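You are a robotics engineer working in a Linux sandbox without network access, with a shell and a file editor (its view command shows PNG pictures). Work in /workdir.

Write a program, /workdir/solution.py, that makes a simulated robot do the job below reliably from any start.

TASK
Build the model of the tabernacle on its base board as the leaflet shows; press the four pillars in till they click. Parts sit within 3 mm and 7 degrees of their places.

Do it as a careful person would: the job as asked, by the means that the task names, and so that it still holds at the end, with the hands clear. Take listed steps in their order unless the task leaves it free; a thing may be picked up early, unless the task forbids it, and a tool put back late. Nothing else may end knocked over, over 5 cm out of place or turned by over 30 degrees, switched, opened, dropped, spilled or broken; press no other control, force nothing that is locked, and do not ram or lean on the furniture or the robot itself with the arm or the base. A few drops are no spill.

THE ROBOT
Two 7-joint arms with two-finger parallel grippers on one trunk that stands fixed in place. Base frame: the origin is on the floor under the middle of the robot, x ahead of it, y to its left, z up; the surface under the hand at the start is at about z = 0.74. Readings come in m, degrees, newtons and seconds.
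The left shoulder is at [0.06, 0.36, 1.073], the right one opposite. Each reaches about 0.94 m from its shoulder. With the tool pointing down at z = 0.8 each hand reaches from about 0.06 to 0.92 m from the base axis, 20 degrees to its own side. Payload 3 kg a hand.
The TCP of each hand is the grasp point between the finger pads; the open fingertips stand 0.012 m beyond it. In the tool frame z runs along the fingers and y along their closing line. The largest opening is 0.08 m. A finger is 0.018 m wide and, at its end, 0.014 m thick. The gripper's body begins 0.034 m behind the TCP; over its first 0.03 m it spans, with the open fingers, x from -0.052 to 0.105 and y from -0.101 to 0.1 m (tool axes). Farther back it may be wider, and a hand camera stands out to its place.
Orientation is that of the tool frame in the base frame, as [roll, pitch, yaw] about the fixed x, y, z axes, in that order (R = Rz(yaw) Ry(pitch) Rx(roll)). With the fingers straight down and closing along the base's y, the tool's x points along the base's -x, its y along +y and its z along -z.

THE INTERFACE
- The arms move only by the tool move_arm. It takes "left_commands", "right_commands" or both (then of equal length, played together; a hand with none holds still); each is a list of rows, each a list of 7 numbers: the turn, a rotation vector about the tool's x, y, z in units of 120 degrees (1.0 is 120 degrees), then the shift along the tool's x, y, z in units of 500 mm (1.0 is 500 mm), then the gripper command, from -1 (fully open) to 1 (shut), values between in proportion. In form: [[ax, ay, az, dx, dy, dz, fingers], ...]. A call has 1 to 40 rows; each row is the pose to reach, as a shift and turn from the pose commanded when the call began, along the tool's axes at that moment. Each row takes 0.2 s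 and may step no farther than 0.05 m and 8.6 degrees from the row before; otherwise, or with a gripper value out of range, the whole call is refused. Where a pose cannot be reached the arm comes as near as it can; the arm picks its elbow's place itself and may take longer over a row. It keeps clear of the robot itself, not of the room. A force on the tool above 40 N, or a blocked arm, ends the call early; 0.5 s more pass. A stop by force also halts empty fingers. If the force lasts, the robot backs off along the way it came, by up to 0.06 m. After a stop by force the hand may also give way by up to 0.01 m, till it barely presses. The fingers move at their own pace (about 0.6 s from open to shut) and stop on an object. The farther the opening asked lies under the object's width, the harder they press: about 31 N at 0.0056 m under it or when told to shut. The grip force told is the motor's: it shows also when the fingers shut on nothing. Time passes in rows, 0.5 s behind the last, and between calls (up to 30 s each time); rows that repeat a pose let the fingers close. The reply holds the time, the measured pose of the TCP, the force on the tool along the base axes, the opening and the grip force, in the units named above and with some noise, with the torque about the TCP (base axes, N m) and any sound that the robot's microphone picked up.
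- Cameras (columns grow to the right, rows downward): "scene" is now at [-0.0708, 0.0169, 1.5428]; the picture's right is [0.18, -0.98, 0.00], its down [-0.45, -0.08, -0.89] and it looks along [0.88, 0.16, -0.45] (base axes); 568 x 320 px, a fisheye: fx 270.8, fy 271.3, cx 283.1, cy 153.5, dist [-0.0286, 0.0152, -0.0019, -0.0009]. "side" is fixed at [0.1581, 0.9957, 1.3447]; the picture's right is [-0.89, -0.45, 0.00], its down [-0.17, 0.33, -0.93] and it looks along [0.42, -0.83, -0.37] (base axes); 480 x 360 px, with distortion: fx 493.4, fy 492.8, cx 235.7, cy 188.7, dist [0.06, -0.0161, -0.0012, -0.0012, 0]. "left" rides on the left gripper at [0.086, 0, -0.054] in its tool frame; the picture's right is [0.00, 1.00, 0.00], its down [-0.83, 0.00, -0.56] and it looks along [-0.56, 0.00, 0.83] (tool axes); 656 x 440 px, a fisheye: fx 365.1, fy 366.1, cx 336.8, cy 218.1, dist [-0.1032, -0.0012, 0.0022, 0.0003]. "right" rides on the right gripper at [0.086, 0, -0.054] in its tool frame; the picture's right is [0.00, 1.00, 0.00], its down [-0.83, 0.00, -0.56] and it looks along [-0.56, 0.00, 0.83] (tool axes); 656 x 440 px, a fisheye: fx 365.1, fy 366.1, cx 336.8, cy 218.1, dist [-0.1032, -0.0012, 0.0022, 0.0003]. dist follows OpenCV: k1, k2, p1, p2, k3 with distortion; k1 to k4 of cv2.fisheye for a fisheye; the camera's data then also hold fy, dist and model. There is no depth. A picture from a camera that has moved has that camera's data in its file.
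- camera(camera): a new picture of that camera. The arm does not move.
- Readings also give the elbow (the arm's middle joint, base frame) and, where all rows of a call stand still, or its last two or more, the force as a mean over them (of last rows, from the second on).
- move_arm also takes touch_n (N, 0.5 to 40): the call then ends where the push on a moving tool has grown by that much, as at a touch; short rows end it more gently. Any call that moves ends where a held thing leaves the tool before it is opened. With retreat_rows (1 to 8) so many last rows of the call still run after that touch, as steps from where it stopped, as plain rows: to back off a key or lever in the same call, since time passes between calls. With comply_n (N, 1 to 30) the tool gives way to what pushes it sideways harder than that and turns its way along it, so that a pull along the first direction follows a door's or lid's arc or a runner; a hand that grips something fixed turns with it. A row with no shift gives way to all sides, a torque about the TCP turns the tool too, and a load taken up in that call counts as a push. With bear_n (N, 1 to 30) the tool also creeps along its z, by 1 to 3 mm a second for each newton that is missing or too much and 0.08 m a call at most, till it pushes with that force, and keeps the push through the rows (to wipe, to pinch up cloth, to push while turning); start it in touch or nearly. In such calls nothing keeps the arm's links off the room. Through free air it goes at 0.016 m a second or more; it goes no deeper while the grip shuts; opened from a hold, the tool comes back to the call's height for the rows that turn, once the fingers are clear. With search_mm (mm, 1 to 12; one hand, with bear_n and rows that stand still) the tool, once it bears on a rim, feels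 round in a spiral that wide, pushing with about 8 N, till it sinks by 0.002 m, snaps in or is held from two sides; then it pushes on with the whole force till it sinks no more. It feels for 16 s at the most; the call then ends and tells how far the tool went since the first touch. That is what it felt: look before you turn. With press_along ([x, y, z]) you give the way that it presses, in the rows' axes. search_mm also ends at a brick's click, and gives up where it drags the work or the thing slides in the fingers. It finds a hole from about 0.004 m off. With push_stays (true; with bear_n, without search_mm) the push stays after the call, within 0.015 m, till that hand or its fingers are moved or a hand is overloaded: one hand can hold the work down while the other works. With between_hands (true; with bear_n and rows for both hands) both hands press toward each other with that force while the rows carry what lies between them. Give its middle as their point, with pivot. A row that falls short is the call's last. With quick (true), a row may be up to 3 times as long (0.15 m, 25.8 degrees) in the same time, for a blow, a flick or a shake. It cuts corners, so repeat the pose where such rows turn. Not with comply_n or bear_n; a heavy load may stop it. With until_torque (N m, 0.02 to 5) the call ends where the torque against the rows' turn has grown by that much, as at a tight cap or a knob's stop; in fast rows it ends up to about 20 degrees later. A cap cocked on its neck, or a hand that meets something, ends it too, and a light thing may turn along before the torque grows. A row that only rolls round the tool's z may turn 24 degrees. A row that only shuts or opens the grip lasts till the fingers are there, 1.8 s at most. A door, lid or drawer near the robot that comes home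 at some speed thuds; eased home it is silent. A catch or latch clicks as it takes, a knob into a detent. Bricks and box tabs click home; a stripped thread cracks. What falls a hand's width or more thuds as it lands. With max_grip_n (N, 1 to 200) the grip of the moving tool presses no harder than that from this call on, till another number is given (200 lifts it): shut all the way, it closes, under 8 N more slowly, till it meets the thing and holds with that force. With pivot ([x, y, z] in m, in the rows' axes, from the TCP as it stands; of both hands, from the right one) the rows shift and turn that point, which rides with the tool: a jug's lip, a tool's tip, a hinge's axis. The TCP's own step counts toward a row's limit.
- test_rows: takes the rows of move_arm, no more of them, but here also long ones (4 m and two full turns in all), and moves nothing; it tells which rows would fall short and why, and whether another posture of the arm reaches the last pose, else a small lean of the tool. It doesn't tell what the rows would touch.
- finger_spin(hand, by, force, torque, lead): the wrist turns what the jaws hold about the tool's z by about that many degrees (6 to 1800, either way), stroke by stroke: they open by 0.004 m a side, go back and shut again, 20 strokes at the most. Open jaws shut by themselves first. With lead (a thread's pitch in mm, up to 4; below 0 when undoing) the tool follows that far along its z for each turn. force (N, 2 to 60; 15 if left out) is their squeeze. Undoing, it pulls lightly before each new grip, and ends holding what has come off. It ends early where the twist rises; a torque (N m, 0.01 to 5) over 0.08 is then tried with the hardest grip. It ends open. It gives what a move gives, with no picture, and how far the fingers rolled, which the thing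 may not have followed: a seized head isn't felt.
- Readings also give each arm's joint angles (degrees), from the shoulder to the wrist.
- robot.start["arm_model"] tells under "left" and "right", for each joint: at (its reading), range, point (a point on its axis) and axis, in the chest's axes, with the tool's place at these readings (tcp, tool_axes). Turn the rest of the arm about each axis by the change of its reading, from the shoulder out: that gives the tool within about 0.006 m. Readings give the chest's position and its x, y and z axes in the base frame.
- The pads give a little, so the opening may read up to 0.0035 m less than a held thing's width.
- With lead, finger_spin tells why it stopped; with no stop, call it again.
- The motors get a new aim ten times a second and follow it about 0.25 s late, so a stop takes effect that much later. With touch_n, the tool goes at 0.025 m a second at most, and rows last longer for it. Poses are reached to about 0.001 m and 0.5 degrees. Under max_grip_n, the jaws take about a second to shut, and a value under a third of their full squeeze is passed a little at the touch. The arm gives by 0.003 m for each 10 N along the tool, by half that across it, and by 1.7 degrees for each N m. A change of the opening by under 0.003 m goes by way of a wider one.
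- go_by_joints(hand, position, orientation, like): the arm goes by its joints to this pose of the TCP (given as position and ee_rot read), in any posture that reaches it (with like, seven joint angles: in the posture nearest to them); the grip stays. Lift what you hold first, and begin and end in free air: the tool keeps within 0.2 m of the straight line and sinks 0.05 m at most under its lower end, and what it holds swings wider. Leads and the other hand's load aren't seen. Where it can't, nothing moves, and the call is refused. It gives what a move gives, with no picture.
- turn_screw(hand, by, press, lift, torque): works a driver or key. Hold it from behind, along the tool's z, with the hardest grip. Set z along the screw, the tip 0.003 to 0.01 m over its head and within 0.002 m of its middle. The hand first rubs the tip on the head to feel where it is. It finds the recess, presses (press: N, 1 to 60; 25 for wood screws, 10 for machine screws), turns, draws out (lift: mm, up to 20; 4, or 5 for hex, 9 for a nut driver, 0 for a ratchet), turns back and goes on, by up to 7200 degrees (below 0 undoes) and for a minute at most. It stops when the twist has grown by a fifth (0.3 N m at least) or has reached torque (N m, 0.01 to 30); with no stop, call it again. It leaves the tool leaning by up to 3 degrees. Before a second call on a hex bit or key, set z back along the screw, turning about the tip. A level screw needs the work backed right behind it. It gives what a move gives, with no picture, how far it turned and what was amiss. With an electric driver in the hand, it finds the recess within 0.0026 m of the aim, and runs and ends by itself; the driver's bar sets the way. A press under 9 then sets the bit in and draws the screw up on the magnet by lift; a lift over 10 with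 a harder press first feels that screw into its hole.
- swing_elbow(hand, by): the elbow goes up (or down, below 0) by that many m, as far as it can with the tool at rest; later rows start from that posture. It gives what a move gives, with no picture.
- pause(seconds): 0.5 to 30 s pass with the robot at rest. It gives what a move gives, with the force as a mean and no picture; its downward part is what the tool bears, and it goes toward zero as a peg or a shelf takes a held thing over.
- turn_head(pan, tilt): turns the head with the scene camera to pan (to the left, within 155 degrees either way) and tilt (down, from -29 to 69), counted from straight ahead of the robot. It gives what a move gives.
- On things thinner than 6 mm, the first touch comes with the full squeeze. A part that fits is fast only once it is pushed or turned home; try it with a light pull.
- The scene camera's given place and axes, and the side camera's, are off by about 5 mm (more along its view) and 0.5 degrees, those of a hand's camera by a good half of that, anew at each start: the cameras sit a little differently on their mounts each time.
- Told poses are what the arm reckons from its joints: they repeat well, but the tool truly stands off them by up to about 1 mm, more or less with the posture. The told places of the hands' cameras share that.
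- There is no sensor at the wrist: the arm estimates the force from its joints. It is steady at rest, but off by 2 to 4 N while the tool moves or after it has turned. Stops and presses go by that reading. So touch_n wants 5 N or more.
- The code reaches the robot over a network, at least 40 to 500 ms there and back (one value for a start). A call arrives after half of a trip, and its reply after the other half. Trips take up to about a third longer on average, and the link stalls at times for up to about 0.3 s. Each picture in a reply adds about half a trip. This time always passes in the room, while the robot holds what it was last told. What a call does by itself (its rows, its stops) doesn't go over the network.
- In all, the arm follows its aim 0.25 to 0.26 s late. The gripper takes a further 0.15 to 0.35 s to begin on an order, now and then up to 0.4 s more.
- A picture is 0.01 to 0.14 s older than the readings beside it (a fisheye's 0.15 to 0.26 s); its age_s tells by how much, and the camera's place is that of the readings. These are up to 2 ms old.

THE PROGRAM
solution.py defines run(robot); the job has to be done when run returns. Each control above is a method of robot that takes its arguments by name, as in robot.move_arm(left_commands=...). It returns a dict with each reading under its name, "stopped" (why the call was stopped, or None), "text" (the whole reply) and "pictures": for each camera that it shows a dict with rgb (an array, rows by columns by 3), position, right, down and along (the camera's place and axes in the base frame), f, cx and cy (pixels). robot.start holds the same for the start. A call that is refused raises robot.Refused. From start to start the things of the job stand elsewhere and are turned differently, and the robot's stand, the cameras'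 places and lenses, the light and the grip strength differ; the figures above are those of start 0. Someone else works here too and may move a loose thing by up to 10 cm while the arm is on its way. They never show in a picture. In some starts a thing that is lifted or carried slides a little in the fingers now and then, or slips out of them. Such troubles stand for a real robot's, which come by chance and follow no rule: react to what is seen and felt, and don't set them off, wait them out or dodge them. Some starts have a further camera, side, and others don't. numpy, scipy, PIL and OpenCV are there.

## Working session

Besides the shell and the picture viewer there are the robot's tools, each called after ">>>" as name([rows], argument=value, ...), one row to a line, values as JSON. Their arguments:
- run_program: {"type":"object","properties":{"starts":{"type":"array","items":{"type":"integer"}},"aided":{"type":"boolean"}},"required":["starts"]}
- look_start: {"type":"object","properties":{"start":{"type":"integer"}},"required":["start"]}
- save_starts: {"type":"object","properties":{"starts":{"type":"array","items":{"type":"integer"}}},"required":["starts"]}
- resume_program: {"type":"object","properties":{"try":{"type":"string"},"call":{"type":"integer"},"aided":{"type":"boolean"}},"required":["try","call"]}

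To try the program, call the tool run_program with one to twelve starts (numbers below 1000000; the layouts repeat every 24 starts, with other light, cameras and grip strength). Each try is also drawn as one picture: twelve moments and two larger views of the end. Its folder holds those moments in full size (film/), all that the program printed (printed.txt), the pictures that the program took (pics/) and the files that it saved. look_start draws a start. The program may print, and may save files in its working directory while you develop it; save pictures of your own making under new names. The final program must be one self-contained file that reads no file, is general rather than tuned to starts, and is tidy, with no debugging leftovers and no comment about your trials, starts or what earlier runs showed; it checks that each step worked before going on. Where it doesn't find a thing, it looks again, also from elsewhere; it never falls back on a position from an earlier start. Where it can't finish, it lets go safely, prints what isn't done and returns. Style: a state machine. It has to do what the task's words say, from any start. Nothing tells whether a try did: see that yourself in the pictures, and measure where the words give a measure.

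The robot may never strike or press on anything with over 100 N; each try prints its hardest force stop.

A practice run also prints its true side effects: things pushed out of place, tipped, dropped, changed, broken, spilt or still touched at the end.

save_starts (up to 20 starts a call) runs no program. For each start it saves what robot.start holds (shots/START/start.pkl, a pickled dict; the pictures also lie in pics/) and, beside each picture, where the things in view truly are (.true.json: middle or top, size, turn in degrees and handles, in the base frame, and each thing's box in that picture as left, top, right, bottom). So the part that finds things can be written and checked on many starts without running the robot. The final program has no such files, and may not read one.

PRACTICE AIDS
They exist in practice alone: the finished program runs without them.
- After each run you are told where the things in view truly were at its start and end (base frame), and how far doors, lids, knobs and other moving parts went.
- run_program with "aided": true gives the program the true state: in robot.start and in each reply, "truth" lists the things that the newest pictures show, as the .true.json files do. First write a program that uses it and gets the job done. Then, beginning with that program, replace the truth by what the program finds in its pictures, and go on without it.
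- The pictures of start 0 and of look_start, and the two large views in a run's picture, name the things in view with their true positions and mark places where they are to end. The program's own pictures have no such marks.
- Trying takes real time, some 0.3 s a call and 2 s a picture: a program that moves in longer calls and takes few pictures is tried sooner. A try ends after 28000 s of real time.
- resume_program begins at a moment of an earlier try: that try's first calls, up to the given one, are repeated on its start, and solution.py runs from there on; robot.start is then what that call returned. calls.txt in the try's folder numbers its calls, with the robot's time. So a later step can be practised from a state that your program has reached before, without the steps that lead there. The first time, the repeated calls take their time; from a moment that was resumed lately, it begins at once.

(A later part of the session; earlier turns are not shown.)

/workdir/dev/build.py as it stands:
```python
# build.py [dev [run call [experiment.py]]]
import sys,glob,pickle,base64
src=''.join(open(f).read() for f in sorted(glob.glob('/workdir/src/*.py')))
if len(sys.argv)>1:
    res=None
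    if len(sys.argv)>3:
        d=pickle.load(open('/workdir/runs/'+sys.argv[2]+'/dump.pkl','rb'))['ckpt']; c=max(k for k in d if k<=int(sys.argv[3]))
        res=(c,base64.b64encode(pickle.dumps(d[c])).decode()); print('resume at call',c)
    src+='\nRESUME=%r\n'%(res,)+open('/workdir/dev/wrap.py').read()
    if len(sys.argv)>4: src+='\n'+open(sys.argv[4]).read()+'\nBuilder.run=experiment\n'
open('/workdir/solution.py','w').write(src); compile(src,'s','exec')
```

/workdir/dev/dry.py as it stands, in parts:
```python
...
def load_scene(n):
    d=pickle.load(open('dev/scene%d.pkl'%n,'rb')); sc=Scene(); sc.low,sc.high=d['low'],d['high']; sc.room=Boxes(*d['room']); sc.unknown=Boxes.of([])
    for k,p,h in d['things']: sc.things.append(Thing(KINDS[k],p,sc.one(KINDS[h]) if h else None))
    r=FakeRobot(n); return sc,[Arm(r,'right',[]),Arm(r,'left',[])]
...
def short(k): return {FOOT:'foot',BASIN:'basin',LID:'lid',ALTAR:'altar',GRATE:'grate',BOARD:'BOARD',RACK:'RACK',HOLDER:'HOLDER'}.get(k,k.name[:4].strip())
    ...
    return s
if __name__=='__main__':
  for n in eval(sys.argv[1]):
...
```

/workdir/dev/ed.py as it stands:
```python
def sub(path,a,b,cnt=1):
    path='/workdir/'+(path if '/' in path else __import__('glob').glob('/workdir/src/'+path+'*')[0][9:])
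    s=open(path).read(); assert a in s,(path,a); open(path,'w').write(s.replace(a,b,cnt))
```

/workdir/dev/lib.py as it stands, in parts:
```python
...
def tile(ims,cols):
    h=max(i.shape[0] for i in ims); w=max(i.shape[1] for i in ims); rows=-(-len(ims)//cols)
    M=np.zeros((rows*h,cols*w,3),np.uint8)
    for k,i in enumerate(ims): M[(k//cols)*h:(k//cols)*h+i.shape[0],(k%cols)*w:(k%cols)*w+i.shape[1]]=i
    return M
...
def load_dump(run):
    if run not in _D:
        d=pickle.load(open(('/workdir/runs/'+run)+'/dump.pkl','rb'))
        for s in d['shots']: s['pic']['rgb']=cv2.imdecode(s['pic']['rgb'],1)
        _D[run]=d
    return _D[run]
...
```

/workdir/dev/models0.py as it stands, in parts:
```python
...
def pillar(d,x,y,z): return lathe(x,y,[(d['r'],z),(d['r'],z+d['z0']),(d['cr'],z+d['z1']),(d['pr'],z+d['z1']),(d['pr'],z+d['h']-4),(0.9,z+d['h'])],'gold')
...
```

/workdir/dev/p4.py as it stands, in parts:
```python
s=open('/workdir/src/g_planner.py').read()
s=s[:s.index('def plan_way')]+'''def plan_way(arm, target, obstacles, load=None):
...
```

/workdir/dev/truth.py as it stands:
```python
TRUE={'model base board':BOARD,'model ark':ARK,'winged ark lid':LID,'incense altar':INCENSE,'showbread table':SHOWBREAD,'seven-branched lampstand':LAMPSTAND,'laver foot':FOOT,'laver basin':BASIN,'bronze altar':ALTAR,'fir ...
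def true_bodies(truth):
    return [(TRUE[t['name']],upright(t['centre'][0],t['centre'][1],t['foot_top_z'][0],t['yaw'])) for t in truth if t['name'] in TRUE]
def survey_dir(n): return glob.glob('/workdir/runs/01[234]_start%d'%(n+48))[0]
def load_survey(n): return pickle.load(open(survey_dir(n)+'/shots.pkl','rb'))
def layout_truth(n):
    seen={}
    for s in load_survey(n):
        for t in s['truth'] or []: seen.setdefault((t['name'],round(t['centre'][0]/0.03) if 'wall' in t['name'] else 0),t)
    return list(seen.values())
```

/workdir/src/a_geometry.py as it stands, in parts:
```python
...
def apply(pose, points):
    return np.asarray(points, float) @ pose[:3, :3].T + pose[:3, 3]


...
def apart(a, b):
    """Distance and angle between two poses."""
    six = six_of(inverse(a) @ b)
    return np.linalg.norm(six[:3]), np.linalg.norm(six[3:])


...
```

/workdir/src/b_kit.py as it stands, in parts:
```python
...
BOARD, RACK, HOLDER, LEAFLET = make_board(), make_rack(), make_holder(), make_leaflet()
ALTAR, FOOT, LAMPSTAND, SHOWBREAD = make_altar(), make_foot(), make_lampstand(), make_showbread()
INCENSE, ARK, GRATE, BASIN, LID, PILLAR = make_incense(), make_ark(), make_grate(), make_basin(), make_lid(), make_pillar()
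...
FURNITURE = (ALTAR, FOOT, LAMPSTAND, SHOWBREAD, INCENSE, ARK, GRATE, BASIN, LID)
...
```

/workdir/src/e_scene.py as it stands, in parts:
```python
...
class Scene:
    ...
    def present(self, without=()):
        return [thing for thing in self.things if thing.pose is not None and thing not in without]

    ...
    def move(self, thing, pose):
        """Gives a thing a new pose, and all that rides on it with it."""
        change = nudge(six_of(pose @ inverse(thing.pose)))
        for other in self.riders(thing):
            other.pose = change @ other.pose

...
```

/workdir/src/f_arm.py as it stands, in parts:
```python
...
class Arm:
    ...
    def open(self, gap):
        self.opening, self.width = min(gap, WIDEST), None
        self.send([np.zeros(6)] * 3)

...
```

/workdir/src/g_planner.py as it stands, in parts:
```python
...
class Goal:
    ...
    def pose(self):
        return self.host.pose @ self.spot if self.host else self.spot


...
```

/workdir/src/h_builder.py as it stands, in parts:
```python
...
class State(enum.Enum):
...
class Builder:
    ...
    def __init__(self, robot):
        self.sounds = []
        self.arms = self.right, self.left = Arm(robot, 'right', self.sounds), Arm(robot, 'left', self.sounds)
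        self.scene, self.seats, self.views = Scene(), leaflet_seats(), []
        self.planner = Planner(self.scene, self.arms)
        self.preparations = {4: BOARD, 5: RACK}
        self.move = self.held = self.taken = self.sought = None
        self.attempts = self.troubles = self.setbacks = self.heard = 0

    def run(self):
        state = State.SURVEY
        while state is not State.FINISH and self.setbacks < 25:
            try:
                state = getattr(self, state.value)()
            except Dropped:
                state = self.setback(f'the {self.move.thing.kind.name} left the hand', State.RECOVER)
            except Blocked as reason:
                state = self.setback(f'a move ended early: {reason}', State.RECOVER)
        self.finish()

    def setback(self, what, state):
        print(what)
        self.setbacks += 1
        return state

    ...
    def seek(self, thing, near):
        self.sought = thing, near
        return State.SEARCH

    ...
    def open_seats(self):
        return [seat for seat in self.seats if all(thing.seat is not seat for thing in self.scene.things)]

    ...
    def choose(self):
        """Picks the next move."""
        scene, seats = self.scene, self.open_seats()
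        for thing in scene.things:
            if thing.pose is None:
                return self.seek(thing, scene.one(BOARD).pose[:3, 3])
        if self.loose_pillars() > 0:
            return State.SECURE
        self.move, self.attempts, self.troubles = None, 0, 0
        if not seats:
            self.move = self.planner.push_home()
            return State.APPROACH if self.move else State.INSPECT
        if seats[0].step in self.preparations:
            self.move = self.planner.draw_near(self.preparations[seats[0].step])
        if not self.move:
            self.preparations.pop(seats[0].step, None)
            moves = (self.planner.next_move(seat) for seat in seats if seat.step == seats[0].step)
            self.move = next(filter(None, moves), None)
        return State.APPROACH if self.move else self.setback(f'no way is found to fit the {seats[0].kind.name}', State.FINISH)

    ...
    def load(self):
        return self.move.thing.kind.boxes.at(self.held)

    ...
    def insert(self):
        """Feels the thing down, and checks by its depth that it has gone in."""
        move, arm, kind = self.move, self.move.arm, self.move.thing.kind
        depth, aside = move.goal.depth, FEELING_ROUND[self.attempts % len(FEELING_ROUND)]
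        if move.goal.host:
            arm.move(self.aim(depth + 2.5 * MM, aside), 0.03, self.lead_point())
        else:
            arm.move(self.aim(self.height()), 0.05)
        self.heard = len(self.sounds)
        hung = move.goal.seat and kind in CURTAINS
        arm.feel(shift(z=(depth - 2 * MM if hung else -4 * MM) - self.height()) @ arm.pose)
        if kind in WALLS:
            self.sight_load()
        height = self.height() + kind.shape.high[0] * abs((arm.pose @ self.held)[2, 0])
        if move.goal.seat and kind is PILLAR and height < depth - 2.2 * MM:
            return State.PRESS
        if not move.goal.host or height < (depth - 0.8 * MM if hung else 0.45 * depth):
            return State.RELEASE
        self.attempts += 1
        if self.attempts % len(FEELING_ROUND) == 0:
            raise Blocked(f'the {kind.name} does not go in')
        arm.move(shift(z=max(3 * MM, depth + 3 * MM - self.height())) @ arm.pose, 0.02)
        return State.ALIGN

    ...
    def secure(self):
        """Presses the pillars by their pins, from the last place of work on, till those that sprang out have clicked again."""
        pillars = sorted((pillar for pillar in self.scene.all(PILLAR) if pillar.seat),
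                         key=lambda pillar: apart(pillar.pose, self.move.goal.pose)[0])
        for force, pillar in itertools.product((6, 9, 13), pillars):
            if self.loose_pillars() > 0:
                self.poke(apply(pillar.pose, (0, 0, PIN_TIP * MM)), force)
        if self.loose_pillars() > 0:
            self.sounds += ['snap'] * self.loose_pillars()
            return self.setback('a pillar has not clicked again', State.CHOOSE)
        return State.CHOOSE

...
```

```bash
cd /workdir; cat src/b*.py
```

```text
# ---------------------------------------------------------------- the kit

SIGNS = (-1, 1)
CORNERS = tuple(itertools.product(SIGNS, SIGNS))
BOARD_TOP, RECESS_FLOOR, SLOT_TOP, BAR, PIN_TIP = 19, 15, 30, 64, 91.5
SOCKETS = [(u, 46 * v) for u in (-82, 58) for v in SIGNS]
SLOTS = [(-126, 46 * v, 55.7, 12.6) for v in SIGNS] + [(-12, 46 * v, 107.7, 12.6) for v in SIGNS] + [(-164, 0, 12.6, 75.4)]
RACK_PITCH, RACK_FLOOR = 35, 5


class Kind:
    """A sort of thing.

    It has a look (solids), boxes that enclose it (x, y, long, wide, z0, z1), grips (the point between the pads, the
    direction of the closing line, the width there) and the number of ways it can be turned about z and be the same.
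    """

    def __init__(self, name, solids, boxes, grips=(), rough=(), turns=2, spacing=1.2, least=1):
        self.name, self.shape, self.grips, self.turns = name, Shape(solids, spacing * MM, least), grips, turns
        self.boxes, self.rough = Boxes.of(boxes), rough
        self.round = turns > 4
        self.height = self.shape.high[2]

    def alike(self, pose):
        """The poses in which it is the same as in this one."""
        return [pose @ turn('z', yaw) for yaw in np.arange(0, 360, 360 / self.turns)]

    def yaws(self, step):
        """Turns about z that differ in how they look."""
        return np.arange(0, 360 / self.turns, step)


@functools.lru_cache(maxsize=None)
def rests_of(kind):
    """The poses in which a kind can stand or lie on the floor z = 0, but for a turn about z."""
    shape, rests = kind.shape, []
    corners = shape.corners - np.average(shape.centres, 0, [ConvexHull(solid.corners).volume for solid in shape.solids])
    for normal in sorted(ConvexHull(corners).equations[:, :3], key=lambda normal: normal[2]):
        azimuth = 0 if kind.round else np.degrees(np.arctan2(normal[1], normal[0]))
        pose = turn('y', np.degrees(np.arccos(np.clip(-normal[2], -1, 1)))) @ turn('z', -azimuth)
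        level, *rocked = (-apply(turn(axis, angle) @ pose, corners)[:, 2].min()
                          for axis, angle in (('x', 0), ('x', -4), ('x', 4), ('y', -4), ('y', 4)))
        if min(rocked) > level - 0.05 * MM and all(same[2, :3] @ rest[2, :3] < 0.98 for rest in rests for same in kind.alike(pose)):
            rests.append(shift(z=-apply(pose, shape.corners)[:, 2].min()) @ pose)
    return rests


def squarely(z, along_x, along_y):
    return [((0, 0, z), 0, along_x), ((0, 0, z), 90, along_y)]


def anywhere(z, width, step=15):
    return [((0, 0, z), direction, width) for direction in range(0, 180, step)]


def askew(z):
    return [(roll, z) for roll in (-20, -10, 0, 10, 20)]


def horns(offset, z0, z1, paint):
    return [s for a, b in CORNERS for s in lathe(a * offset, b * offset, [(1.7, z0), (0.5, z1)], paint, 10)]


def make_board():
    solids = block(0, 0, 364, 150, 3, BOARD_TOP, 'wood') + spot(97.4, 0, 10.2, BOARD_TOP, 'recess')
    for recess in ((-126, 0, 19.5, 31.5), (-52, 0, 15.3, 15.3), (4.2, 20, 30.2, 17.5), (4, -20, 23.3, 15.3),
                   (149.8, 0, 42.4, 42.4)):
        solids += patch(*recess, BOARD_TOP, 'recess')
    for u, v, long, wide in SLOTS:
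        inner = np.array([long - 7, wide - 7])
        solids += block(u, v, long, wide, BOARD_TOP, SLOT_TOP - 1.5, 'hidden') + patch(u, v, *inner, SLOT_TOP - 1.5, 'hole')
        solids += fence(u, v, (long, wide), inner, inner + 3, SLOT_TOP - 1.5, SLOT_TOP, 'silver')
    for u, v in SOCKETS:
        solids += block(u, v, 17.8, 17.8, BOARD_TOP, SLOT_TOP - 0.5, 'recess') + patch(u, v, 17.8, 17.8, SLOT_TOP - 0.5, 'silver')
    boxes = [(0, 0, 364, 150, 0, BOARD_TOP)] + [(*slot, 0, SLOT_TOP) for slot in SLOTS]
    boxes += [(u, v, 18, 18, 0, SLOT_TOP) for u, v in SOCKETS]
    grips = [((u, 46 * v, 28), 90, 12.6) for u in (-31, -12, 30) for v in SIGNS]
    return Kind('base board', solids, boxes, grips, turns=1, spacing=3)


def make_rack():
    """The rack is too wide to hold; its grip puts the open fingers before its front end, to push it."""
    gaps = [(k * RACK_PITCH, 5.7 if k < 2 else 3.9) for k in range(-3, 4)]
    stops = [-121] + [x + side * gap / 2 for x, gap in gaps for side in SIGNS] + [121]
    solids = block(0, 0, 242, 90, 0, RACK_FLOOR, 'grey')
    for a, b in zip(stops[::2], stops[1::2]):
        solids += block((a + b) / 2, 0, b - a, 90, RACK_FLOOR, 13, 'grey')
    for x, gap in gaps:
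        solids += block(x, 0, gap, 89.9, RACK_FLOOR, 12.9, 'hole')
    return Kind('panel rack', solids, [(0, 0, 242, 90, 0, 13)], [((-134, 0, 11), 90, 36)], turns=1, spacing=4)


def make_holder():
    solids = block(0, 0, 76, 76, 0, 19.5, 'grey')
    for a, b in CORNERS:
        solids += spot(21 * a, 21 * b, 7.6, 19.5, 'hole')
    return Kind('pillar holder', solids, [(0, 0, 76, 76, 0, 19.5)], turns=4, spacing=3)


def make_leaflet():
    """The leaflet stands on its foot and leans back."""
    lean = turn('y', 24.3)
    sheet = Solid(*(apply(lean, rectangle(0.5, 0, 1, 422, z)) for z in (0, 350)), 'unknown')
    kind = Kind('leaflet', [sheet], [(110, 0, 110, 424, 0, 115)], turns=1, spacing=50)
    kind.boxes += Boxes.of([(30, 0, 60, 424, 0, 355)]).at(lean)
    return kind


def make_altar():
    solids = block(0, 0, 40, 40, 0, 21.8, 'bronze') + fence(0, 0, (40, 40), (29.6, 29.6), (29.6, 29.6), 21.8, 29, 'bronze')
    boxes = [(0, 0, 40, 40, 0, 29)] + [(17.8 * a, 17.8 * b, 3.6, 3.6, 29, 34) for a, b in CORNERS]
    return Kind('bronze altar', solids + horns(17.8, 29, 33.5, 'bronze'), boxes, squarely(17, 40, 40), askew(22), turns=4)


def make_foot():
    solids = lathe(0, 0, [(9, 0), (9, 12.9), (6.6, 17), (7, 19.2), (2.9, 19.2), (2.9, 24.3), (1.9, 25.5)], 'bronze')
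    return Kind('laver foot', solids, [(0, 0, 17, 17, 0, 19), (0, 0, 6, 6, 19, 26)], anywhere(12, 18), askew(13), turns=24)


def make_lampstand():
    solids = block(0, 0, 22, 14, 0, 14, 'gold') + lathe(0, 0, [(3.5, 14), (1.6, 19), (1.6, 44.7)], 'gold', 12)
    for k in range(-3, 4):
        solids += lathe(6 * k, 0, [(2.1, 44.7), (2.1, 48.5)], 'gold', 12)
    for k in (1, 2, 3):
        arc = [(6 * k * np.cos(a), 0, 39 - 6 * k * np.sin(a)) for a in np.linspace(0, np.pi, 2 * k + 3)]
        path = [(6 * k, 0, 44.7)] + arc + [(-6 * k, 0, 44.7)]
        for a, b in zip(path, path[1:]):
            solids += rod(a, b, 1.4, 'gold')
    return Kind('lampstand', solids, [(0, 0, 22, 14, 0, 14), (0, 0, 40, 4.2, 14, 49)], [((0, 0, 36), 90, 4)], [(0, 40)])


def make_showbread():
    solids = block(0, 0, 28, 16, 0, 5.7, 'gold') + block(0, 0, 30, 18, 15.4, 22.2, 'gold')
    for a, b in CORNERS:
        solids += block(11.5 * a, 5.5 * b, 3.8, 3.8, 5.7, 15.4, 'gold')
    for a in SIGNS:
        solids += lathe(7 * a, 0, [(5.4, 22.2), (5.4, 30.3)], 'bread')
    boxes = [(0, 0, 30, 18, 0, 22.2), (0, 0, 25, 11, 22, 31)]
    return Kind('showbread table', solids, boxes, squarely(15, 30, 18) + [((0, 0, 22), 90, 18)], [(0, 21)])


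def make_incense():
    solids = block(0, 0, 14, 14, 0, 26.6, 'gold') + block(0, 0, 16, 16, 26.6, 30.1, 'gold') + horns(6, 30.1, 34.5, 'gold')
    return Kind('incense altar', solids, [(0, 0, 16, 16, 0, 35)], squarely(22, 16, 16), [(0, 26)], turns=4)


def make_ark():
    solids = block(0, 0, 18, 30, 0, 11.6, 'gold') + fence(0, 0, (18, 30), (13, 24.2), (13, 24.2), 11.6, 25, 'gold')
    for a in SIGNS:
        solids += rod((10.2 * a, -27, 8.1), (10.2 * a, 27, 8.1), 1.3, 'gold')
    boxes = [(0, 0, 18, 30, 0, 25)] + [(10.2 * a, 0, 2.6, 54, 6.8, 9.4) for a in SIGNS]
    return Kind('ark', solids, boxes, squarely(17, 18, 30) + [((0, 0, 20), 0, 18)], askew(21))


def make_grate():
    solids = block(0, 0, 28, 28, 0, 5.1, 'coal') + lathe(0, 0, [(8.1, 5.1), (8.1, 19.1), (0.6, 27.7)], 'flame')
    return Kind('fire grate', solids, [(0, 0, 28, 28, 0, 5.1), (0, 0, 15, 15, 5, 28)], anywhere(15, 16.2), askew(16), turns=4)


def make_basin():
    solids = lathe(0, 0, [(7.8, 0), (13.1, 4.2), (16.1, 8.7), (16.1, 16)], 'bronze', 32)
    solids += hoop(14.6, 16.1, 16, 17.6, 'bronze') + spot(0, 0, 14.6, 16, 'water')
    return Kind('laver basin', solids, [(0, 0, 32, 20, 0, 17.6), (0, 0, 20, 32, 0, 17.6)], anywhere(10, 32.2), askew(14), turns=24)


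def make_lid():
    solids = block(0, 0, 10.7, 22.4, 0, 6.7, 'gold') + block(0, 0, 18, 30, 6.7, 9.7, 'gold')
    for b in SIGNS:
        solids += lathe(0, 10.3 * b, [(3.7, 9.7), (2.5, 19.4), (1.8, 21), (1, 24)], 'gold', 12)
    for a, b in CORNERS:
        tip = [(x, y, 25.2 + (4.5 - b * y) / 4) for x, y, _ in rectangle(4.6 * a, 4.5 * b, 2.2, 6.9, 0)]
        solids.append(Solid(rectangle(4.6 * a, 9.4 * b, 2.2, 6.9, 9.7), tip, 'gold'))
    grips = [((0, 0, z), 0, 11.4) for z in (17, 19.5)]
    return Kind('ark lid', solids, [(0, 0, 18, 30, 0, 9.7), (0, 0, 11.4, 28, 9.7, 26)], grips, [(0, 10.5)])


def make_pillar():
    profile = [(2.6, 0), (3.9, 1.9), (3.9, 9.8), (6, 9.8), (6, 73), (7.4, 78), (7.4, 79.5), (2.6, 79.5), (2.6, 88), (0.9, 91.5)]
    boxes = [(0, 0, 12, 12, 0, 73), (0, 0, 14, 14, 73, 80), (0, 0, 5, 5, 80, 92)]
    return Kind('pillar', lathe(0, 0, profile, 'gold'), boxes, anywhere(64, 14), turns=24, spacing=1.5)


def make_wall(name, length):
    solids = block(0, 0, length - 8, 5, 0, 10, 'gold') + block(0, 0, length, 4.6, 10, 75.6, 'gold')
    return Kind(name, solids, [(0, 0, length, 4.5, 0, 76)], [((0, 0, z), 90, 4.5) for z in (56, 62)], spacing=2, least=10)


def make_curtain(name, paint):
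    solids = block(0, 0, 70, 2.9, 0, 64, paint) + block(0, 0, 112, 14, 64, 70.5, paint)
    for a in SIGNS:
        solids += spot(46 * a, 0, 3.2, 70.5, 'hole')
    return Kind(name, solids, [(0, 0, 70, 2.9, 0, 64), (0, 0, 112, 14, 64, 70.5)], [((0, 0, 63), 90, 14)], spacing=2, least=6)


BOARD, RACK, HOLDER, LEAFLET = make_board(), make_rack(), make_holder(), make_leaflet()
ALTAR, FOOT, LAMPSTAND, SHOWBREAD = make_altar(), make_foot(), make_lampstand(), make_showbread()
INCENSE, ARK, GRATE, BASIN, LID, PILLAR = make_incense(), make_ark(), make_grate(), make_basin(), make_lid(), make_pillar()
SHORT_WALL, LONG_WALL, END_WALL = make_wall('short wall', 56), make_wall('long wall', 108), make_wall('end wall', 76)
SCREEN, VEIL = make_curtain('red screen', 'red'), make_curtain('purple veil', 'purple')
FURNITURE = (ALTAR, FOOT, LAMPSTAND, SHOWBREAD, INCENSE, ARK, GRATE, BASIN, LID)
WALLS, CURTAINS = (SHORT_WALL, LONG_WALL, END_WALL), (SCREEN, VEIL)
RACK_LOAD = (SHORT_WALL, LONG_WALL, END_WALL, SHORT_WALL, LONG_WALL, VEIL, SCREEN)


def spot_on(x, y, z, yaw=0):
    return upright(x * MM, y * MM, z * MM, yaw)


RACK_SPOTS = [spot_on(k * RACK_PITCH, 0, RACK_FLOOR, 90) for k in range(-3, 4)]
HOLDER_SPOTS = [spot_on(21 * a, 21 * b, 2) for a, b in CORNERS]


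class Seat:
    """A place for a part: the leaflet's step, what goes there, on which kind of host, where on it and how deep it goes in."""

    def __init__(self, step, kind, host, spot, depth):
        self.step, self.kind, self.host, self.spot, self.depth = step, kind, host, spot, depth * MM


def leaflet_seats():
    """The seats in the leaflet's order; within a step the far and the low parts come first."""
    recesses = ((ALTAR, 149.8, 0), (FOOT, 97.4, 0), (SHOWBREAD, 4.2, 20), (INCENSE, -52, 0), (ARK, -126, 0), (LAMPSTAND, 4, -20))
    seats = [Seat(2, kind, BOARD, spot_on(u, v, RECESS_FLOOR), 4) for kind, u, v in recesses]
    seats += [Seat(3, GRATE, ALTAR, spot_on(0, 0, 21.8), 7.2), Seat(3, BASIN, FOOT, spot_on(0, 0, 19.2), 6.3),
              Seat(3, LID, ARK, spot_on(0, 0, 18.3), 6.7)]
    seats += [Seat(4, PILLAR, BOARD, spot_on(u, v, 18.3), 11) for u, v in sorted(SOCKETS, key=lambda place: -place[1])]
    seats += [Seat(5, kind, BOARD, spot_on(u, v, 20, yaw), 10) for kind, u, v, yaw in (
        (SHORT_WALL, -126, 46, 0), (LONG_WALL, -12, 46, 0), (END_WALL, -164, 0, 90), (SHORT_WALL, -126, -46, 0),
        (LONG_WALL, -12, -46, 0))]
    return seats + [Seat(6, kind, BOARD, spot_on(u, 0, 33.8, 90), 12) for kind, u in ((SCREEN, 58), (VEIL, -82))]


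def loaded(kind, loads):
    """The shape of a kind with things at its spots."""
    solids = [solid.at(spot) for load, spot in loads for solid in load.shape.solids]
    return Shape(kind.shape.solids + solids, 1.0)


# ---------------------------------------------------------------- the hand

PAD_POINT, FINGERTIP, WIDEST = 7 * MM, 12 * MM, 80 * MM
CAMERA_AT, CAMERA_SLANT = np.array([86, 0, -54]) * MM, 34
DOWN = turn('y', 180)
HAND = Boxes.of([(0, 0, 48, 202, -50, -34), (0, 0, 64, 206, -150, -50), (-39, 0, 26, 36, -82, -42), (92, 0, 42, 44, -90, -44),
                 (60, 0, 60, 44, -110, -80), (0, 0, 92, 92, -290, -150)])
PAD_EDGES = np.array([point for side in SIGNS for k in np.linspace(-5, 5, 12)
                      for point in ((9, side * 49.35, 2 + k), (k, side * 49.4, -4.75))]) * MM
PAD_ALONG, PAD_OUTWARD = np.tile([(0, 0, 1), (1, 0, 0)], (24, 1)), np.sign(PAD_EDGES) * (0, 1, 0)


def finger_boxes(gap):
    return Boxes.of([(0, side * (gap / MM + inner + outer) / 2, wide, outer - inner, z0, z1) for side in SIGNS
                     for wide, inner, outer, z0, z1 in ((18, 0, 14.1, -8, 12), (19, 3, 20, -15, -8), (21, 6, 26.5, -34, -15))])


@functools.lru_cache(maxsize=None)
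def hand_shape(gap):
    """What the hand hides from its camera at an opening in mm."""
    solids = block(0, 0, 41, 208, -100, -34, 'hidden')
    for side in SIGNS:
        rings = [rectangle(0, side * (gap / 2 + (inner + outer) / 2), wide, outer - inner, z) for z, wide, inner, outer in (
            (12.5, 18.5, -0.3, 15), (-8, 18.5, -0.3, 17), (-8.5, 18.5, 4, 17), (-22, 22, 8, 27.5), (-34, 22, 8, 27.5))]
        solids += [Solid(a, b, 'hidden') for a, b in zip(rings, rings[1:])]
    return Shape(solids, 1.0)
```

```bash
cd /workdir; cat dev/ed.py; cat > dev/e10.py <<'EOF'
import sys; sys.path.insert(0,'dev')
from ed import *
sub('h',"""                state = self.setback(f'a move ended early: {reason}', State.RECOVER)
""","""                state = self.setback(f'a move ended early: {reason}', State.RECOVER if self.move else state)
""")
sub('h',"""        self.move = self.held = self.taken = self.sought = None
""","""        self.move = self.held = self.taken = self.sought = self.worksite = None
""")
sub('h',"""        self.sought = thing, near
        return State.SEARCH""","""        self.move, self.sought = None, (thing, near)
        return State.SEARCH""")
sub('h',"""        scene, seats = self.scene, self.open_seats()
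        for thing in scene.things:""","""        scene, seats = self.scene, self.open_seats()
        self.move, self.attempts, self.troubles = None, 0, 0
        for thing in scene.things:""")
sub('h',"""            return State.SECURE
        self.move, self.attempts, self.troubles = None, 0, 0
""","""            return State.SECURE
""")
sub('h',"""        self.heard = len(self.sounds)
        hung""","""        self.heard, self.worksite = len(self.sounds), move.goal.pose
        hung""")
sub('h',"apart(pillar.pose, self.move.goal.pose)[0])","apart(pillar.pose, self.worksite)[0])")
EOF
python3 dev/e10.py; python3 dev/build.py dev; export OMP_NUM_THREADS=1 OPENBLAS_NUM_THREADS=1; (timeout 500 python3 dev/dry.py "[3,6]" & timeout 500 python3 dev/dry.py "[16,19]"; wait)
```

```text
def sub(path,a,b,cnt=1):
    path='/workdir/'+(path if '/' in path else __import__('glob').glob('/workdir/src/'+path+'*')[0][9:])
    s=open(path).read(); assert a in s,(path,a); open(path,'w').write(s.replace(a,b,cnt))
16 r20/1 (foot l5/5) r0/1 r0/0 r0/0 (ark r5/3) r0/0 r0/0 r0/1 NO:basin r0/0 [BOARD -42,0] r5/0 r0/0 r0/0 r0/0 r0/1 r0/1 r0/1 l0/1 r5/2 [RACK -106,1] r0/2 r0/0 [RACK 106,-1] 29s
 3 r0/1 r0/1 r10/1 r15/1 l25/4 r0/0 r5/2 [HOLDER -39,-14] r5/0 r20/2 [BOARD -42,0] r15/1 r5/0 r0/0 r0/0 [RACK -52,-0] l20/4 r20/3 l0/0 l0/0 l5/1 l30/8 l10/0 [RACK 52,0] 52s
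 6 r0/0 r0/1 r0/0 r0/0 r10/1 r0/0 r0/1 NO:basin [HOLDER -36,21] (lid r15/8) l0/0 [BOARD -42,0] r5/0 r0/0 r0/0 r0/0 [RACK -68,-8] l5/1 r0/1 l0/1 l0/1 l0/0 l20/3 l0/0 [RACK 68,8] 42s
19 NO:altar NO:foot r0/0 r0/0 r5/0 r0/0 [HOLDER 20,37] (grate r25/5) r0/1 r0/0 r25/2 [BOARD -42,0] r5/0 r0/0 r0/0 r0/0 r5/1 r0/1 l0/1 l0/1 l5/1 [RACK -121,-15] r5/2 r0/0 [RACK 121,15] 72s
```

```bash
cd /workdir; export OMP_NUM_THREADS=1 OPENBLAS_NUM_THREADS=1; cat > dev/t32.py <<'EOF'
import sys; sys.path.insert(0,'dev')
from dry import *
def plot(sc,name,extra=()):
    S=1100; im=np.full((int(0.62*S),int(1.0*S),3),255,np.uint8)
    def px(p): return np.int32(np.c_[(sc.high[1]+0.1-p[:,1])*S,(sc.low[0]+0.56-p[:,0])*S])
    def boxes(B,c,fill=False):
        for F,h in zip(B.frames,B.halves):
            C=apply(F,np.array(list(itertools.product((-1,1),repeat=3)))*h)
            cv2.polylines(im,[cv2.convexHull(px(C))],True,c,1)
    boxes(sc.room,(150,150,150))
    for t in sc.present():
        boxes(t.boxes,(0,0,0))
        if t.kind in FURNITURE: cv2.putText(im,short(t.kind),tuple(px(t.pose[None,:3,3])[0]+(8,-8)),0,0.45,(0,0,255))
    for B,c in extra: boxes(B,c)
    return im
if __name__=='__main__':
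    ims=[]
    for n in eval(sys.argv[1]):
        sc,arms=load_scene(n); ims.append(plot(sc,n)); print(n,sc.low,sc.high,[(short(t.kind),(t.pose[:2,3]*1e3).round()) for t in sc.things if t.kind in (BASIN,ALTAR,FOOT,BOARD,RACK,HOLDER,LEAFLET)])
    cv2.imwrite('v/m.png',cv2.resize(tile(ims,2),None,fx=0.8,fy=0.8,interpolation=cv2.INTER_AREA))
EOF
python3 dev/t32.py "[6,16,19]"
```

```text
6 [ 0.527 -0.542] [1.034 0.265] [('BOARD', array([ 752., -101.])), ('leaf', array([ 852., -133.])), ('RACK', array([750., 166.])), ('HOLDER', array([ 618., -379.])), ('altar', array([ 712., -352.])), ('foot', array([578., -31.])), ('basin', array([ 932., -442.]))]
16 [ 0.527 -0.59 ] [1.037 0.217] [('BOARD', array([ 746., -178.])), ('leaf', array([ 852., -166.])), ('RACK', array([673.,  94.])), ('HOLDER', array([ 615., -444.])), ('altar', array([ 753., -490.])), ('foot', array([836., 177.])), ('basin', array([ 905., -476.]))]
19 [ 0.527 -0.587] [1.034 0.214] [('BOARD', array([ 756., -160.])), ('leaf', array([ 858., -190.])), ('RACK', array([688., 135.])), ('HOLDER', array([ 621., -452.])), ('altar', array([ 918., -475.])), ('foot', array([862., 121.])), ('basin', array([ 773., -470.]))]
```

View /workdir/v/m.png

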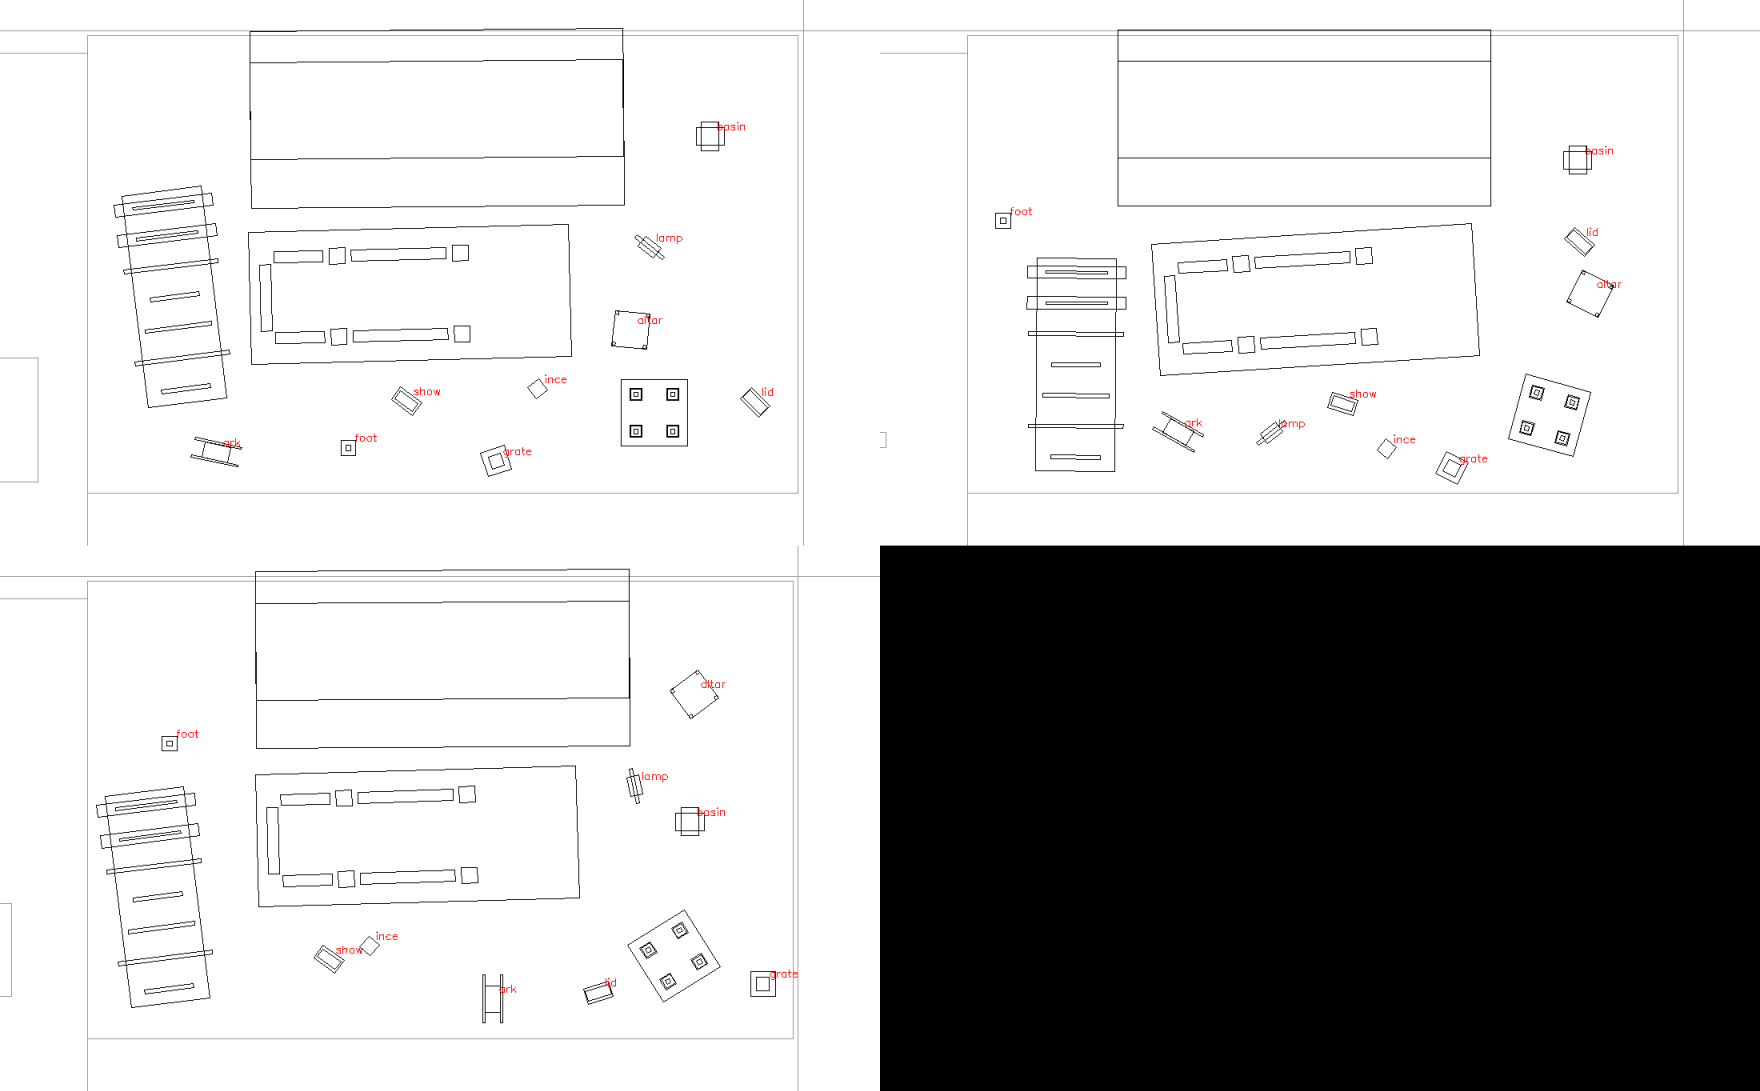

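```bash
cd /workdir; ls shots/6 shots/6/pics; python3 - <<'EOF'
import json,glob
names={}
for f in glob.glob('shots/*/pics/*.true.json'):
    d=json.load(open(f))
    for t in (d if isinstance(d,list) else d.get('things',[])):
        names.setdefault(t['name'],t)
print(list(names))
for k in names:
    if 'leaf' in k or 'stand' in k: print(names[k])
EOF
ls runs | tail -40 | tr '\n' ' '
```

```text
shots/6:
pics
start.pkl

shots/6/pics:
000_left.json
000_left.png
000_left.true.json
000_right.json
000_right.png
000_right.true.json
000_scene.json
000_scene.png
000_scene.true.json
000_side.json
000_side.png
000_side.true.json
['model base board', 'model ark', 'winged ark lid', 'incense altar', 'showbread table', 'seven-branched lampstand', 'laver foot', 'laver basin', 'bronze altar', 'fire grate', 'end wall panel', 'short wall panel', 'long wall panel', 'purple veil panel']
{'name': 'seven-branched lampstand', 'centre': [0.639, -0.189, 0.764], 'size': [0.039, 0.014, 0.049], 'yaw': 26.0, 'tilt': 0, 'foot_top_z': [0.74, 0.789], 'box': [228, 188, 240, 207]}
014_start67 014_start68 014_start69 014_start70 014_start71 015_start0 016_start12 016_start4 017_start12 017_start4 018_start1 018_start11 018_start12 018_start15 018_start2 018_start4 019_start4 020_start4 021_start4 022_start4 023_start72 023_start73 023_start74 023_start75 023_start77 023_start79 023_start80 023_start81 023_start82 023_start83 024_start84 024_start85 024_start86 024_start87 024_start89 024_start90 024_start92 024_start93 024_start94 024_start95 
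```

>>> look_start(start=6)

```text
t: 0.0
left_position: [0.5682, 0.1605, 1.0511]
left_ee_rot: [-180.0, 0.0, 179.9]
left_ft_force: [0.0, 0.0, 0.0]
left_moment: [0.0, 0.0, 0.0]
left_finger_gap: 0.08
left_gripper_force: 0.1
left_joint angles: [17.2, 0.9, 4.2, 120.5, -0.1, 58.6, 21.4]
left_elbow: [0.141, 0.3279, 1.388]
right_position: [0.4924, -0.3138, 0.9966]
right_ee_rot: [-180.0, 0.0, -180.0]
right_ft_force: [0.0, 0.0, 0.0]
right_moment: [0.0, 0.0, 0.0]
right_finger_gap: 0.08
right_gripper_force: 0.0
right_joint angles: [1.4, -13.6, 4.7, 145.6, 1.5, 47.9, 4.9]
right_elbow: [0.0658, -0.3532, 1.3991]
chest position: [-0.0001, -0.0, 1.0731]
chest axes: [[1.0, 0.0, 0.0], [0.0, 1.0, 0.0], [0.0, 0.0, 1.0]]
head pan, tilt: [-20.7, 57.8]
pictures: runs/025_start6/pics/000_scene.png, runs/025_start6/pics/000_right.png, runs/025_start6/pics/000_left.png, runs/025_start6/pics/000_side.png
```

```bash
cd /workdir; python3 - <<'EOF'
import cv2,numpy as np,glob
ims=[]
for n in (6,16,19,3):
    for c in ('side','scene'):
        f='shots/%d/pics/000_%s.png'%(n,c)
        im=cv2.imread(f)
        if im is not None: ims.append(cv2.resize(im,(760,int(im.shape[0]*760/im.shape[1])),interpolation=cv2.INTER_CUBIC))
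h=570
M=np.zeros((h*2,760*2,3),np.uint8)
for k,i in enumerate(ims[:4]): M[(k//2)*h:(k//2)*h+i.shape[0],(k%2)*760:(k%2)*760+760]=i
cv2.imwrite('v/m.png',M)
EOF
cat runs/024_start84/*.txt | grep -i -E "leaflet|stand " | head
```

```text
  => right lampstand seat cost 0.3 slant 10 open 4/26 at [ 835. -406.  740.] to [ 723.7 -135.   755. ] (0s)
   fit lampstand  r2 q0.88 [ 0.9 -0.4 -0.1] [0.  0.  0.8] n149
   fit lampstand  r2 q0.88 [-0.6  0.3  0.2] [-0.  -0.   0.1] n154
   fit lampstand hand r2 q0.87 [0.5 0.  0.1] [ 0.   0.1 -0. ] n103
   fit lampstand hand r2 q0.90 [0.4 0.1 0. ] [-0.1  0.1 -0.1] n100
   fit lampstand  r2 q0.86 [-0.  -0.2  0. ] [-0.1 -0.  -0.2] n126
   fit lampstand  r4 q0.86 [ 0.2 -0.3  0.2] [-0.2  0.  -0.3] n128
   fit lampstand  r2 q0.80 [0.3 0.3 0.2] [ 0. -0. -0.] n272
   fit lampstand  r4 q0.79 [0.4 0.3 0.5] [ 0.1 -0.2 -0.1] n273
```

View /workdir/v/m.png

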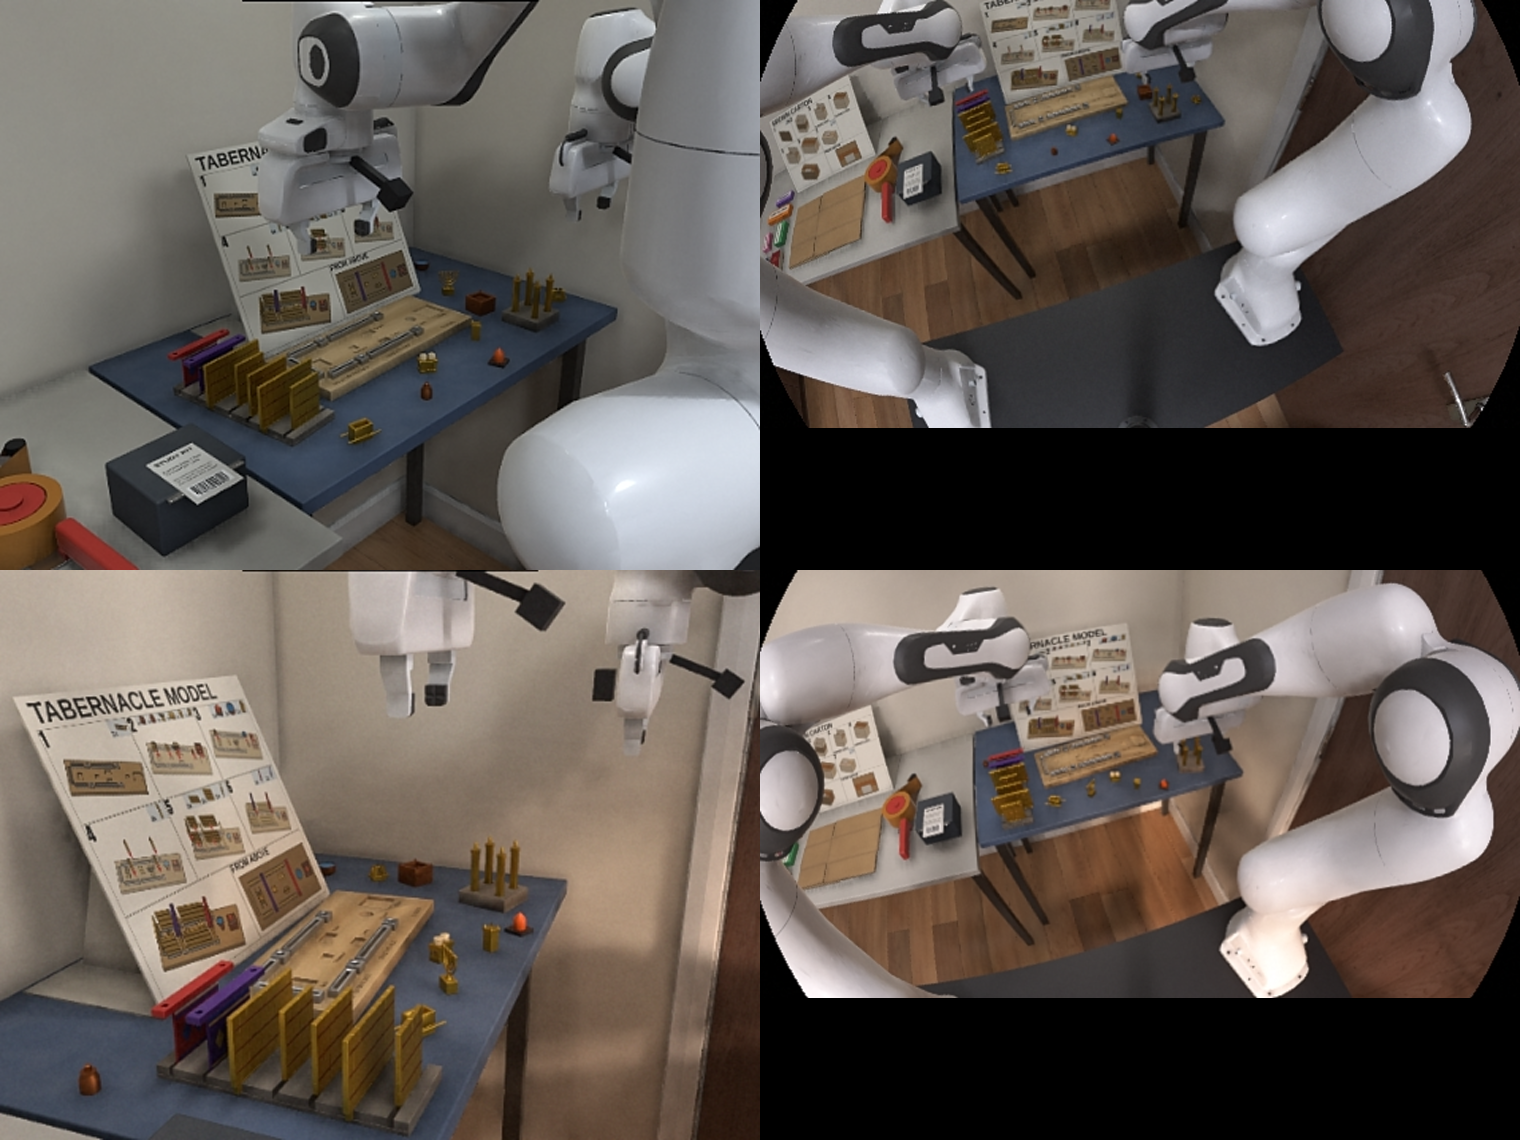

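```bash
cd /workdir; cat dev/x11.py; for r in runs/*_start54 runs/*_start64 runs/*_start67 runs/*_start30; do echo $r; ls $r | tr '\n' ' '; done; python3 dev/lg.py 024_start84 | head -8;  python3 - <<'EOF'
import sys; sys.path.insert(0,'dev')
from lib import *
D=load_dump('024_start84'); print(list(D['ckpt'])); d=D['ckpt'][min(D['ckpt'])]
print(d['low'],d['high']); 
for t in d['things']: print(t[0],t[1][:2,3]*1e3,end='; ')
EOF
```

```text
import sys; sys.path.insert(0,'dev')
from lib import *
from scipy.optimize import least_squares
np.set_printoptions(precision=2)
rows=[]
for run in ['023_start%d'%n for n in (83,80,82,73,74,81)]:
  D=load_dump(run)
  for i,s in enumerate(D['shots']):
    st=s['state']
    if s['tag']!='carry': continue
    kind=KINDS[st['things'][st['move']['thing']][0]]
    if 'wall' not in kind.name: continue
    v=shot_view(run,i); N=v.tool@inverse(st['move']['grip']); L=kind.shape.high[0]/MM
    if N[:3,0]@v.tool[:3,0]<0: N=N@turn('z',180)
    P,q=by_planks(v,Body(kind.shape,N),np.arange(-3,18,0.25))
    logs=np.log(cv2.GaussianBlur(v.rgb,(0,0),0.7)+20); sl=cv2.GaussianBlur(np.linalg.norm(cv2.Sobel(logs,-1,0,1)/8,axis=2),(0,0),1.3)
    def meas(p,r):
        d=np.arange(-r,r,0.1); e=sample(sl,p+d[:,None]*(0,1)); k=e.argmax(); return p[1]+d[k],e[k]/np.median(sl[int(p[1])-15:int(p[1])+15,int(p[0])]),0<k<len(d)-1
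    J=np.linspace(-L,L,round(L/6.25)+1); px=v.project(apply(P,np.c_[J,0*J,0*J+75.6]*MM)); M=[meas(p,3) if p[1]<432 else (0,0,False) for p in px]
    b=v.project(apply(P,np.array([[L,0,10],[L-4,0,0]])*MM)); mb=meas(b[b[:,1].argmin()]+(0,3),7)
    rows.append((run,i,v,kind,P,J,M,mb,L))
def res(x,show=False):
    out=[]
    for r,t in zip(rows,x[5:].reshape(-1,3)):
        run,i,v,kind,P,J,M,mb,L=r; Q=P@shift(t[0]*MM,0,t[1]*MM+0.07)@turn('y',t[2])@shift(z=-0.07); J=J+x[3]; J[0]+=x[0]; J[-1]-=x[1]
        px=v.project(apply(Q,np.c_[J,0*J,0*J+75.6]*MM))[:,1]; b=v.project(apply(Q,np.array([[L-x[2],0,10],[L-4-x[4],0,0]])*MM))[:,1].min()
        e=np.array([(p-m[0])*(m[2] and m[1]>1.5) for p,m in zip(px,M)]); tl=six_of(inverse(v.tool@inverse(load_dump(run)['shots'][i]['state']['move']['grip']))@Q@turn('z',0 if (Q[:3,0]@(v.tool@inverse(load_dump(run)['shots'][i]['state']['move']['grip']))[:3,0])>0 else 180))[4]
        out+=[e,[b-mb[0],tl/0.3*0.5]]
        if show: print(run[9:],i,kind.name[:5],t,'tilt %.1f'%tl,'bottom %.1f'%(b-mb[0]),e.round(1))
    return np.concatenate(out+[x[3:4]*10])
r=least_squares(res,np.zeros(5+3*len(rows)),loss='soft_l1',f_scale=0.5); print(r.x[:5]); res(r.x,True)
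runs/013_start54
calls.txt film film.png pics printed.txt shots.pkl solution.py runs/014_start64
calls.txt film film.png pics printed.txt shots.pkl solution.py runs/014_start67
calls.txt film film.png pics printed.txt shots.pkl solution.py runs/011_start30
calls.txt film film.png out.txt pics printed.txt solution.py 
86 right bronze altar seat cost 0.5 slant 15 [0.7 0.1 7.2] [0 0.9 0.3]
122 right laver foot seat cost 2.3 slant 5 [-0.2 0.2 7.] [0.5 0.6 0.2]
153 right showbread table seat cost 0.1 slant 0 [0.1 -0.1 7.2] [1.1 -0.1 0.4]
180 right incense altar seat cost 0.0 slant 0 [-0.1 0.5 7.1] [0.6 0.7 0.1]
212 right ark seat cost 1.7 slant 0 !!SETBACK the ark is not where it was SEARCH217
226 right ark seat cost 0.4 slant 5 [-0.2 0.1 6.5] [0.1 1.7 -1.]
262 right lampstand seat cost 0.3 slant 10 [-0.4 -0.3 7.] [-0.2 0.1 0.2]
[86, 122, 153, 180, 212, 226, 262, 296, 326, 359, 394, 413, 442, 474, 504, 535, 557, 585, 622, 655, 689, 723, 753, 783, 803]
[ 0.527 -0.539] [1.037 0.265]
base board [ 743.038 -128.17 ]; leaflet [ 854.807 -148.49 ]; panel rack [753.434 145.962]; short wall [649.027 134.819]; long wall [683.83  138.532]; end wall [718.632 142.245]; short wall [753.435 145.958]; long wall [788.237 149.671]; purple veil [823.04  153.385]; red screen [857.842 157.098]; pillar holder [ 586.213 -319.524]; pillar [ 566.916 -342.099]; pillar [ 563.636 -300.228]; pillar [ 608.788 -338.82 ]; pillar [ 605.508 -296.948]; bronze altar [ 587. -204.]; laver foot [584. 223.]; lampstand [ 835. -406.]; showbread table [545. -29.]; incense altar [558. -97.]; ark [567.  87.]; fire grate [ 619. -402.]; laver basin [ 814. -475.]; ark lid [ 766. -423.]; 
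```

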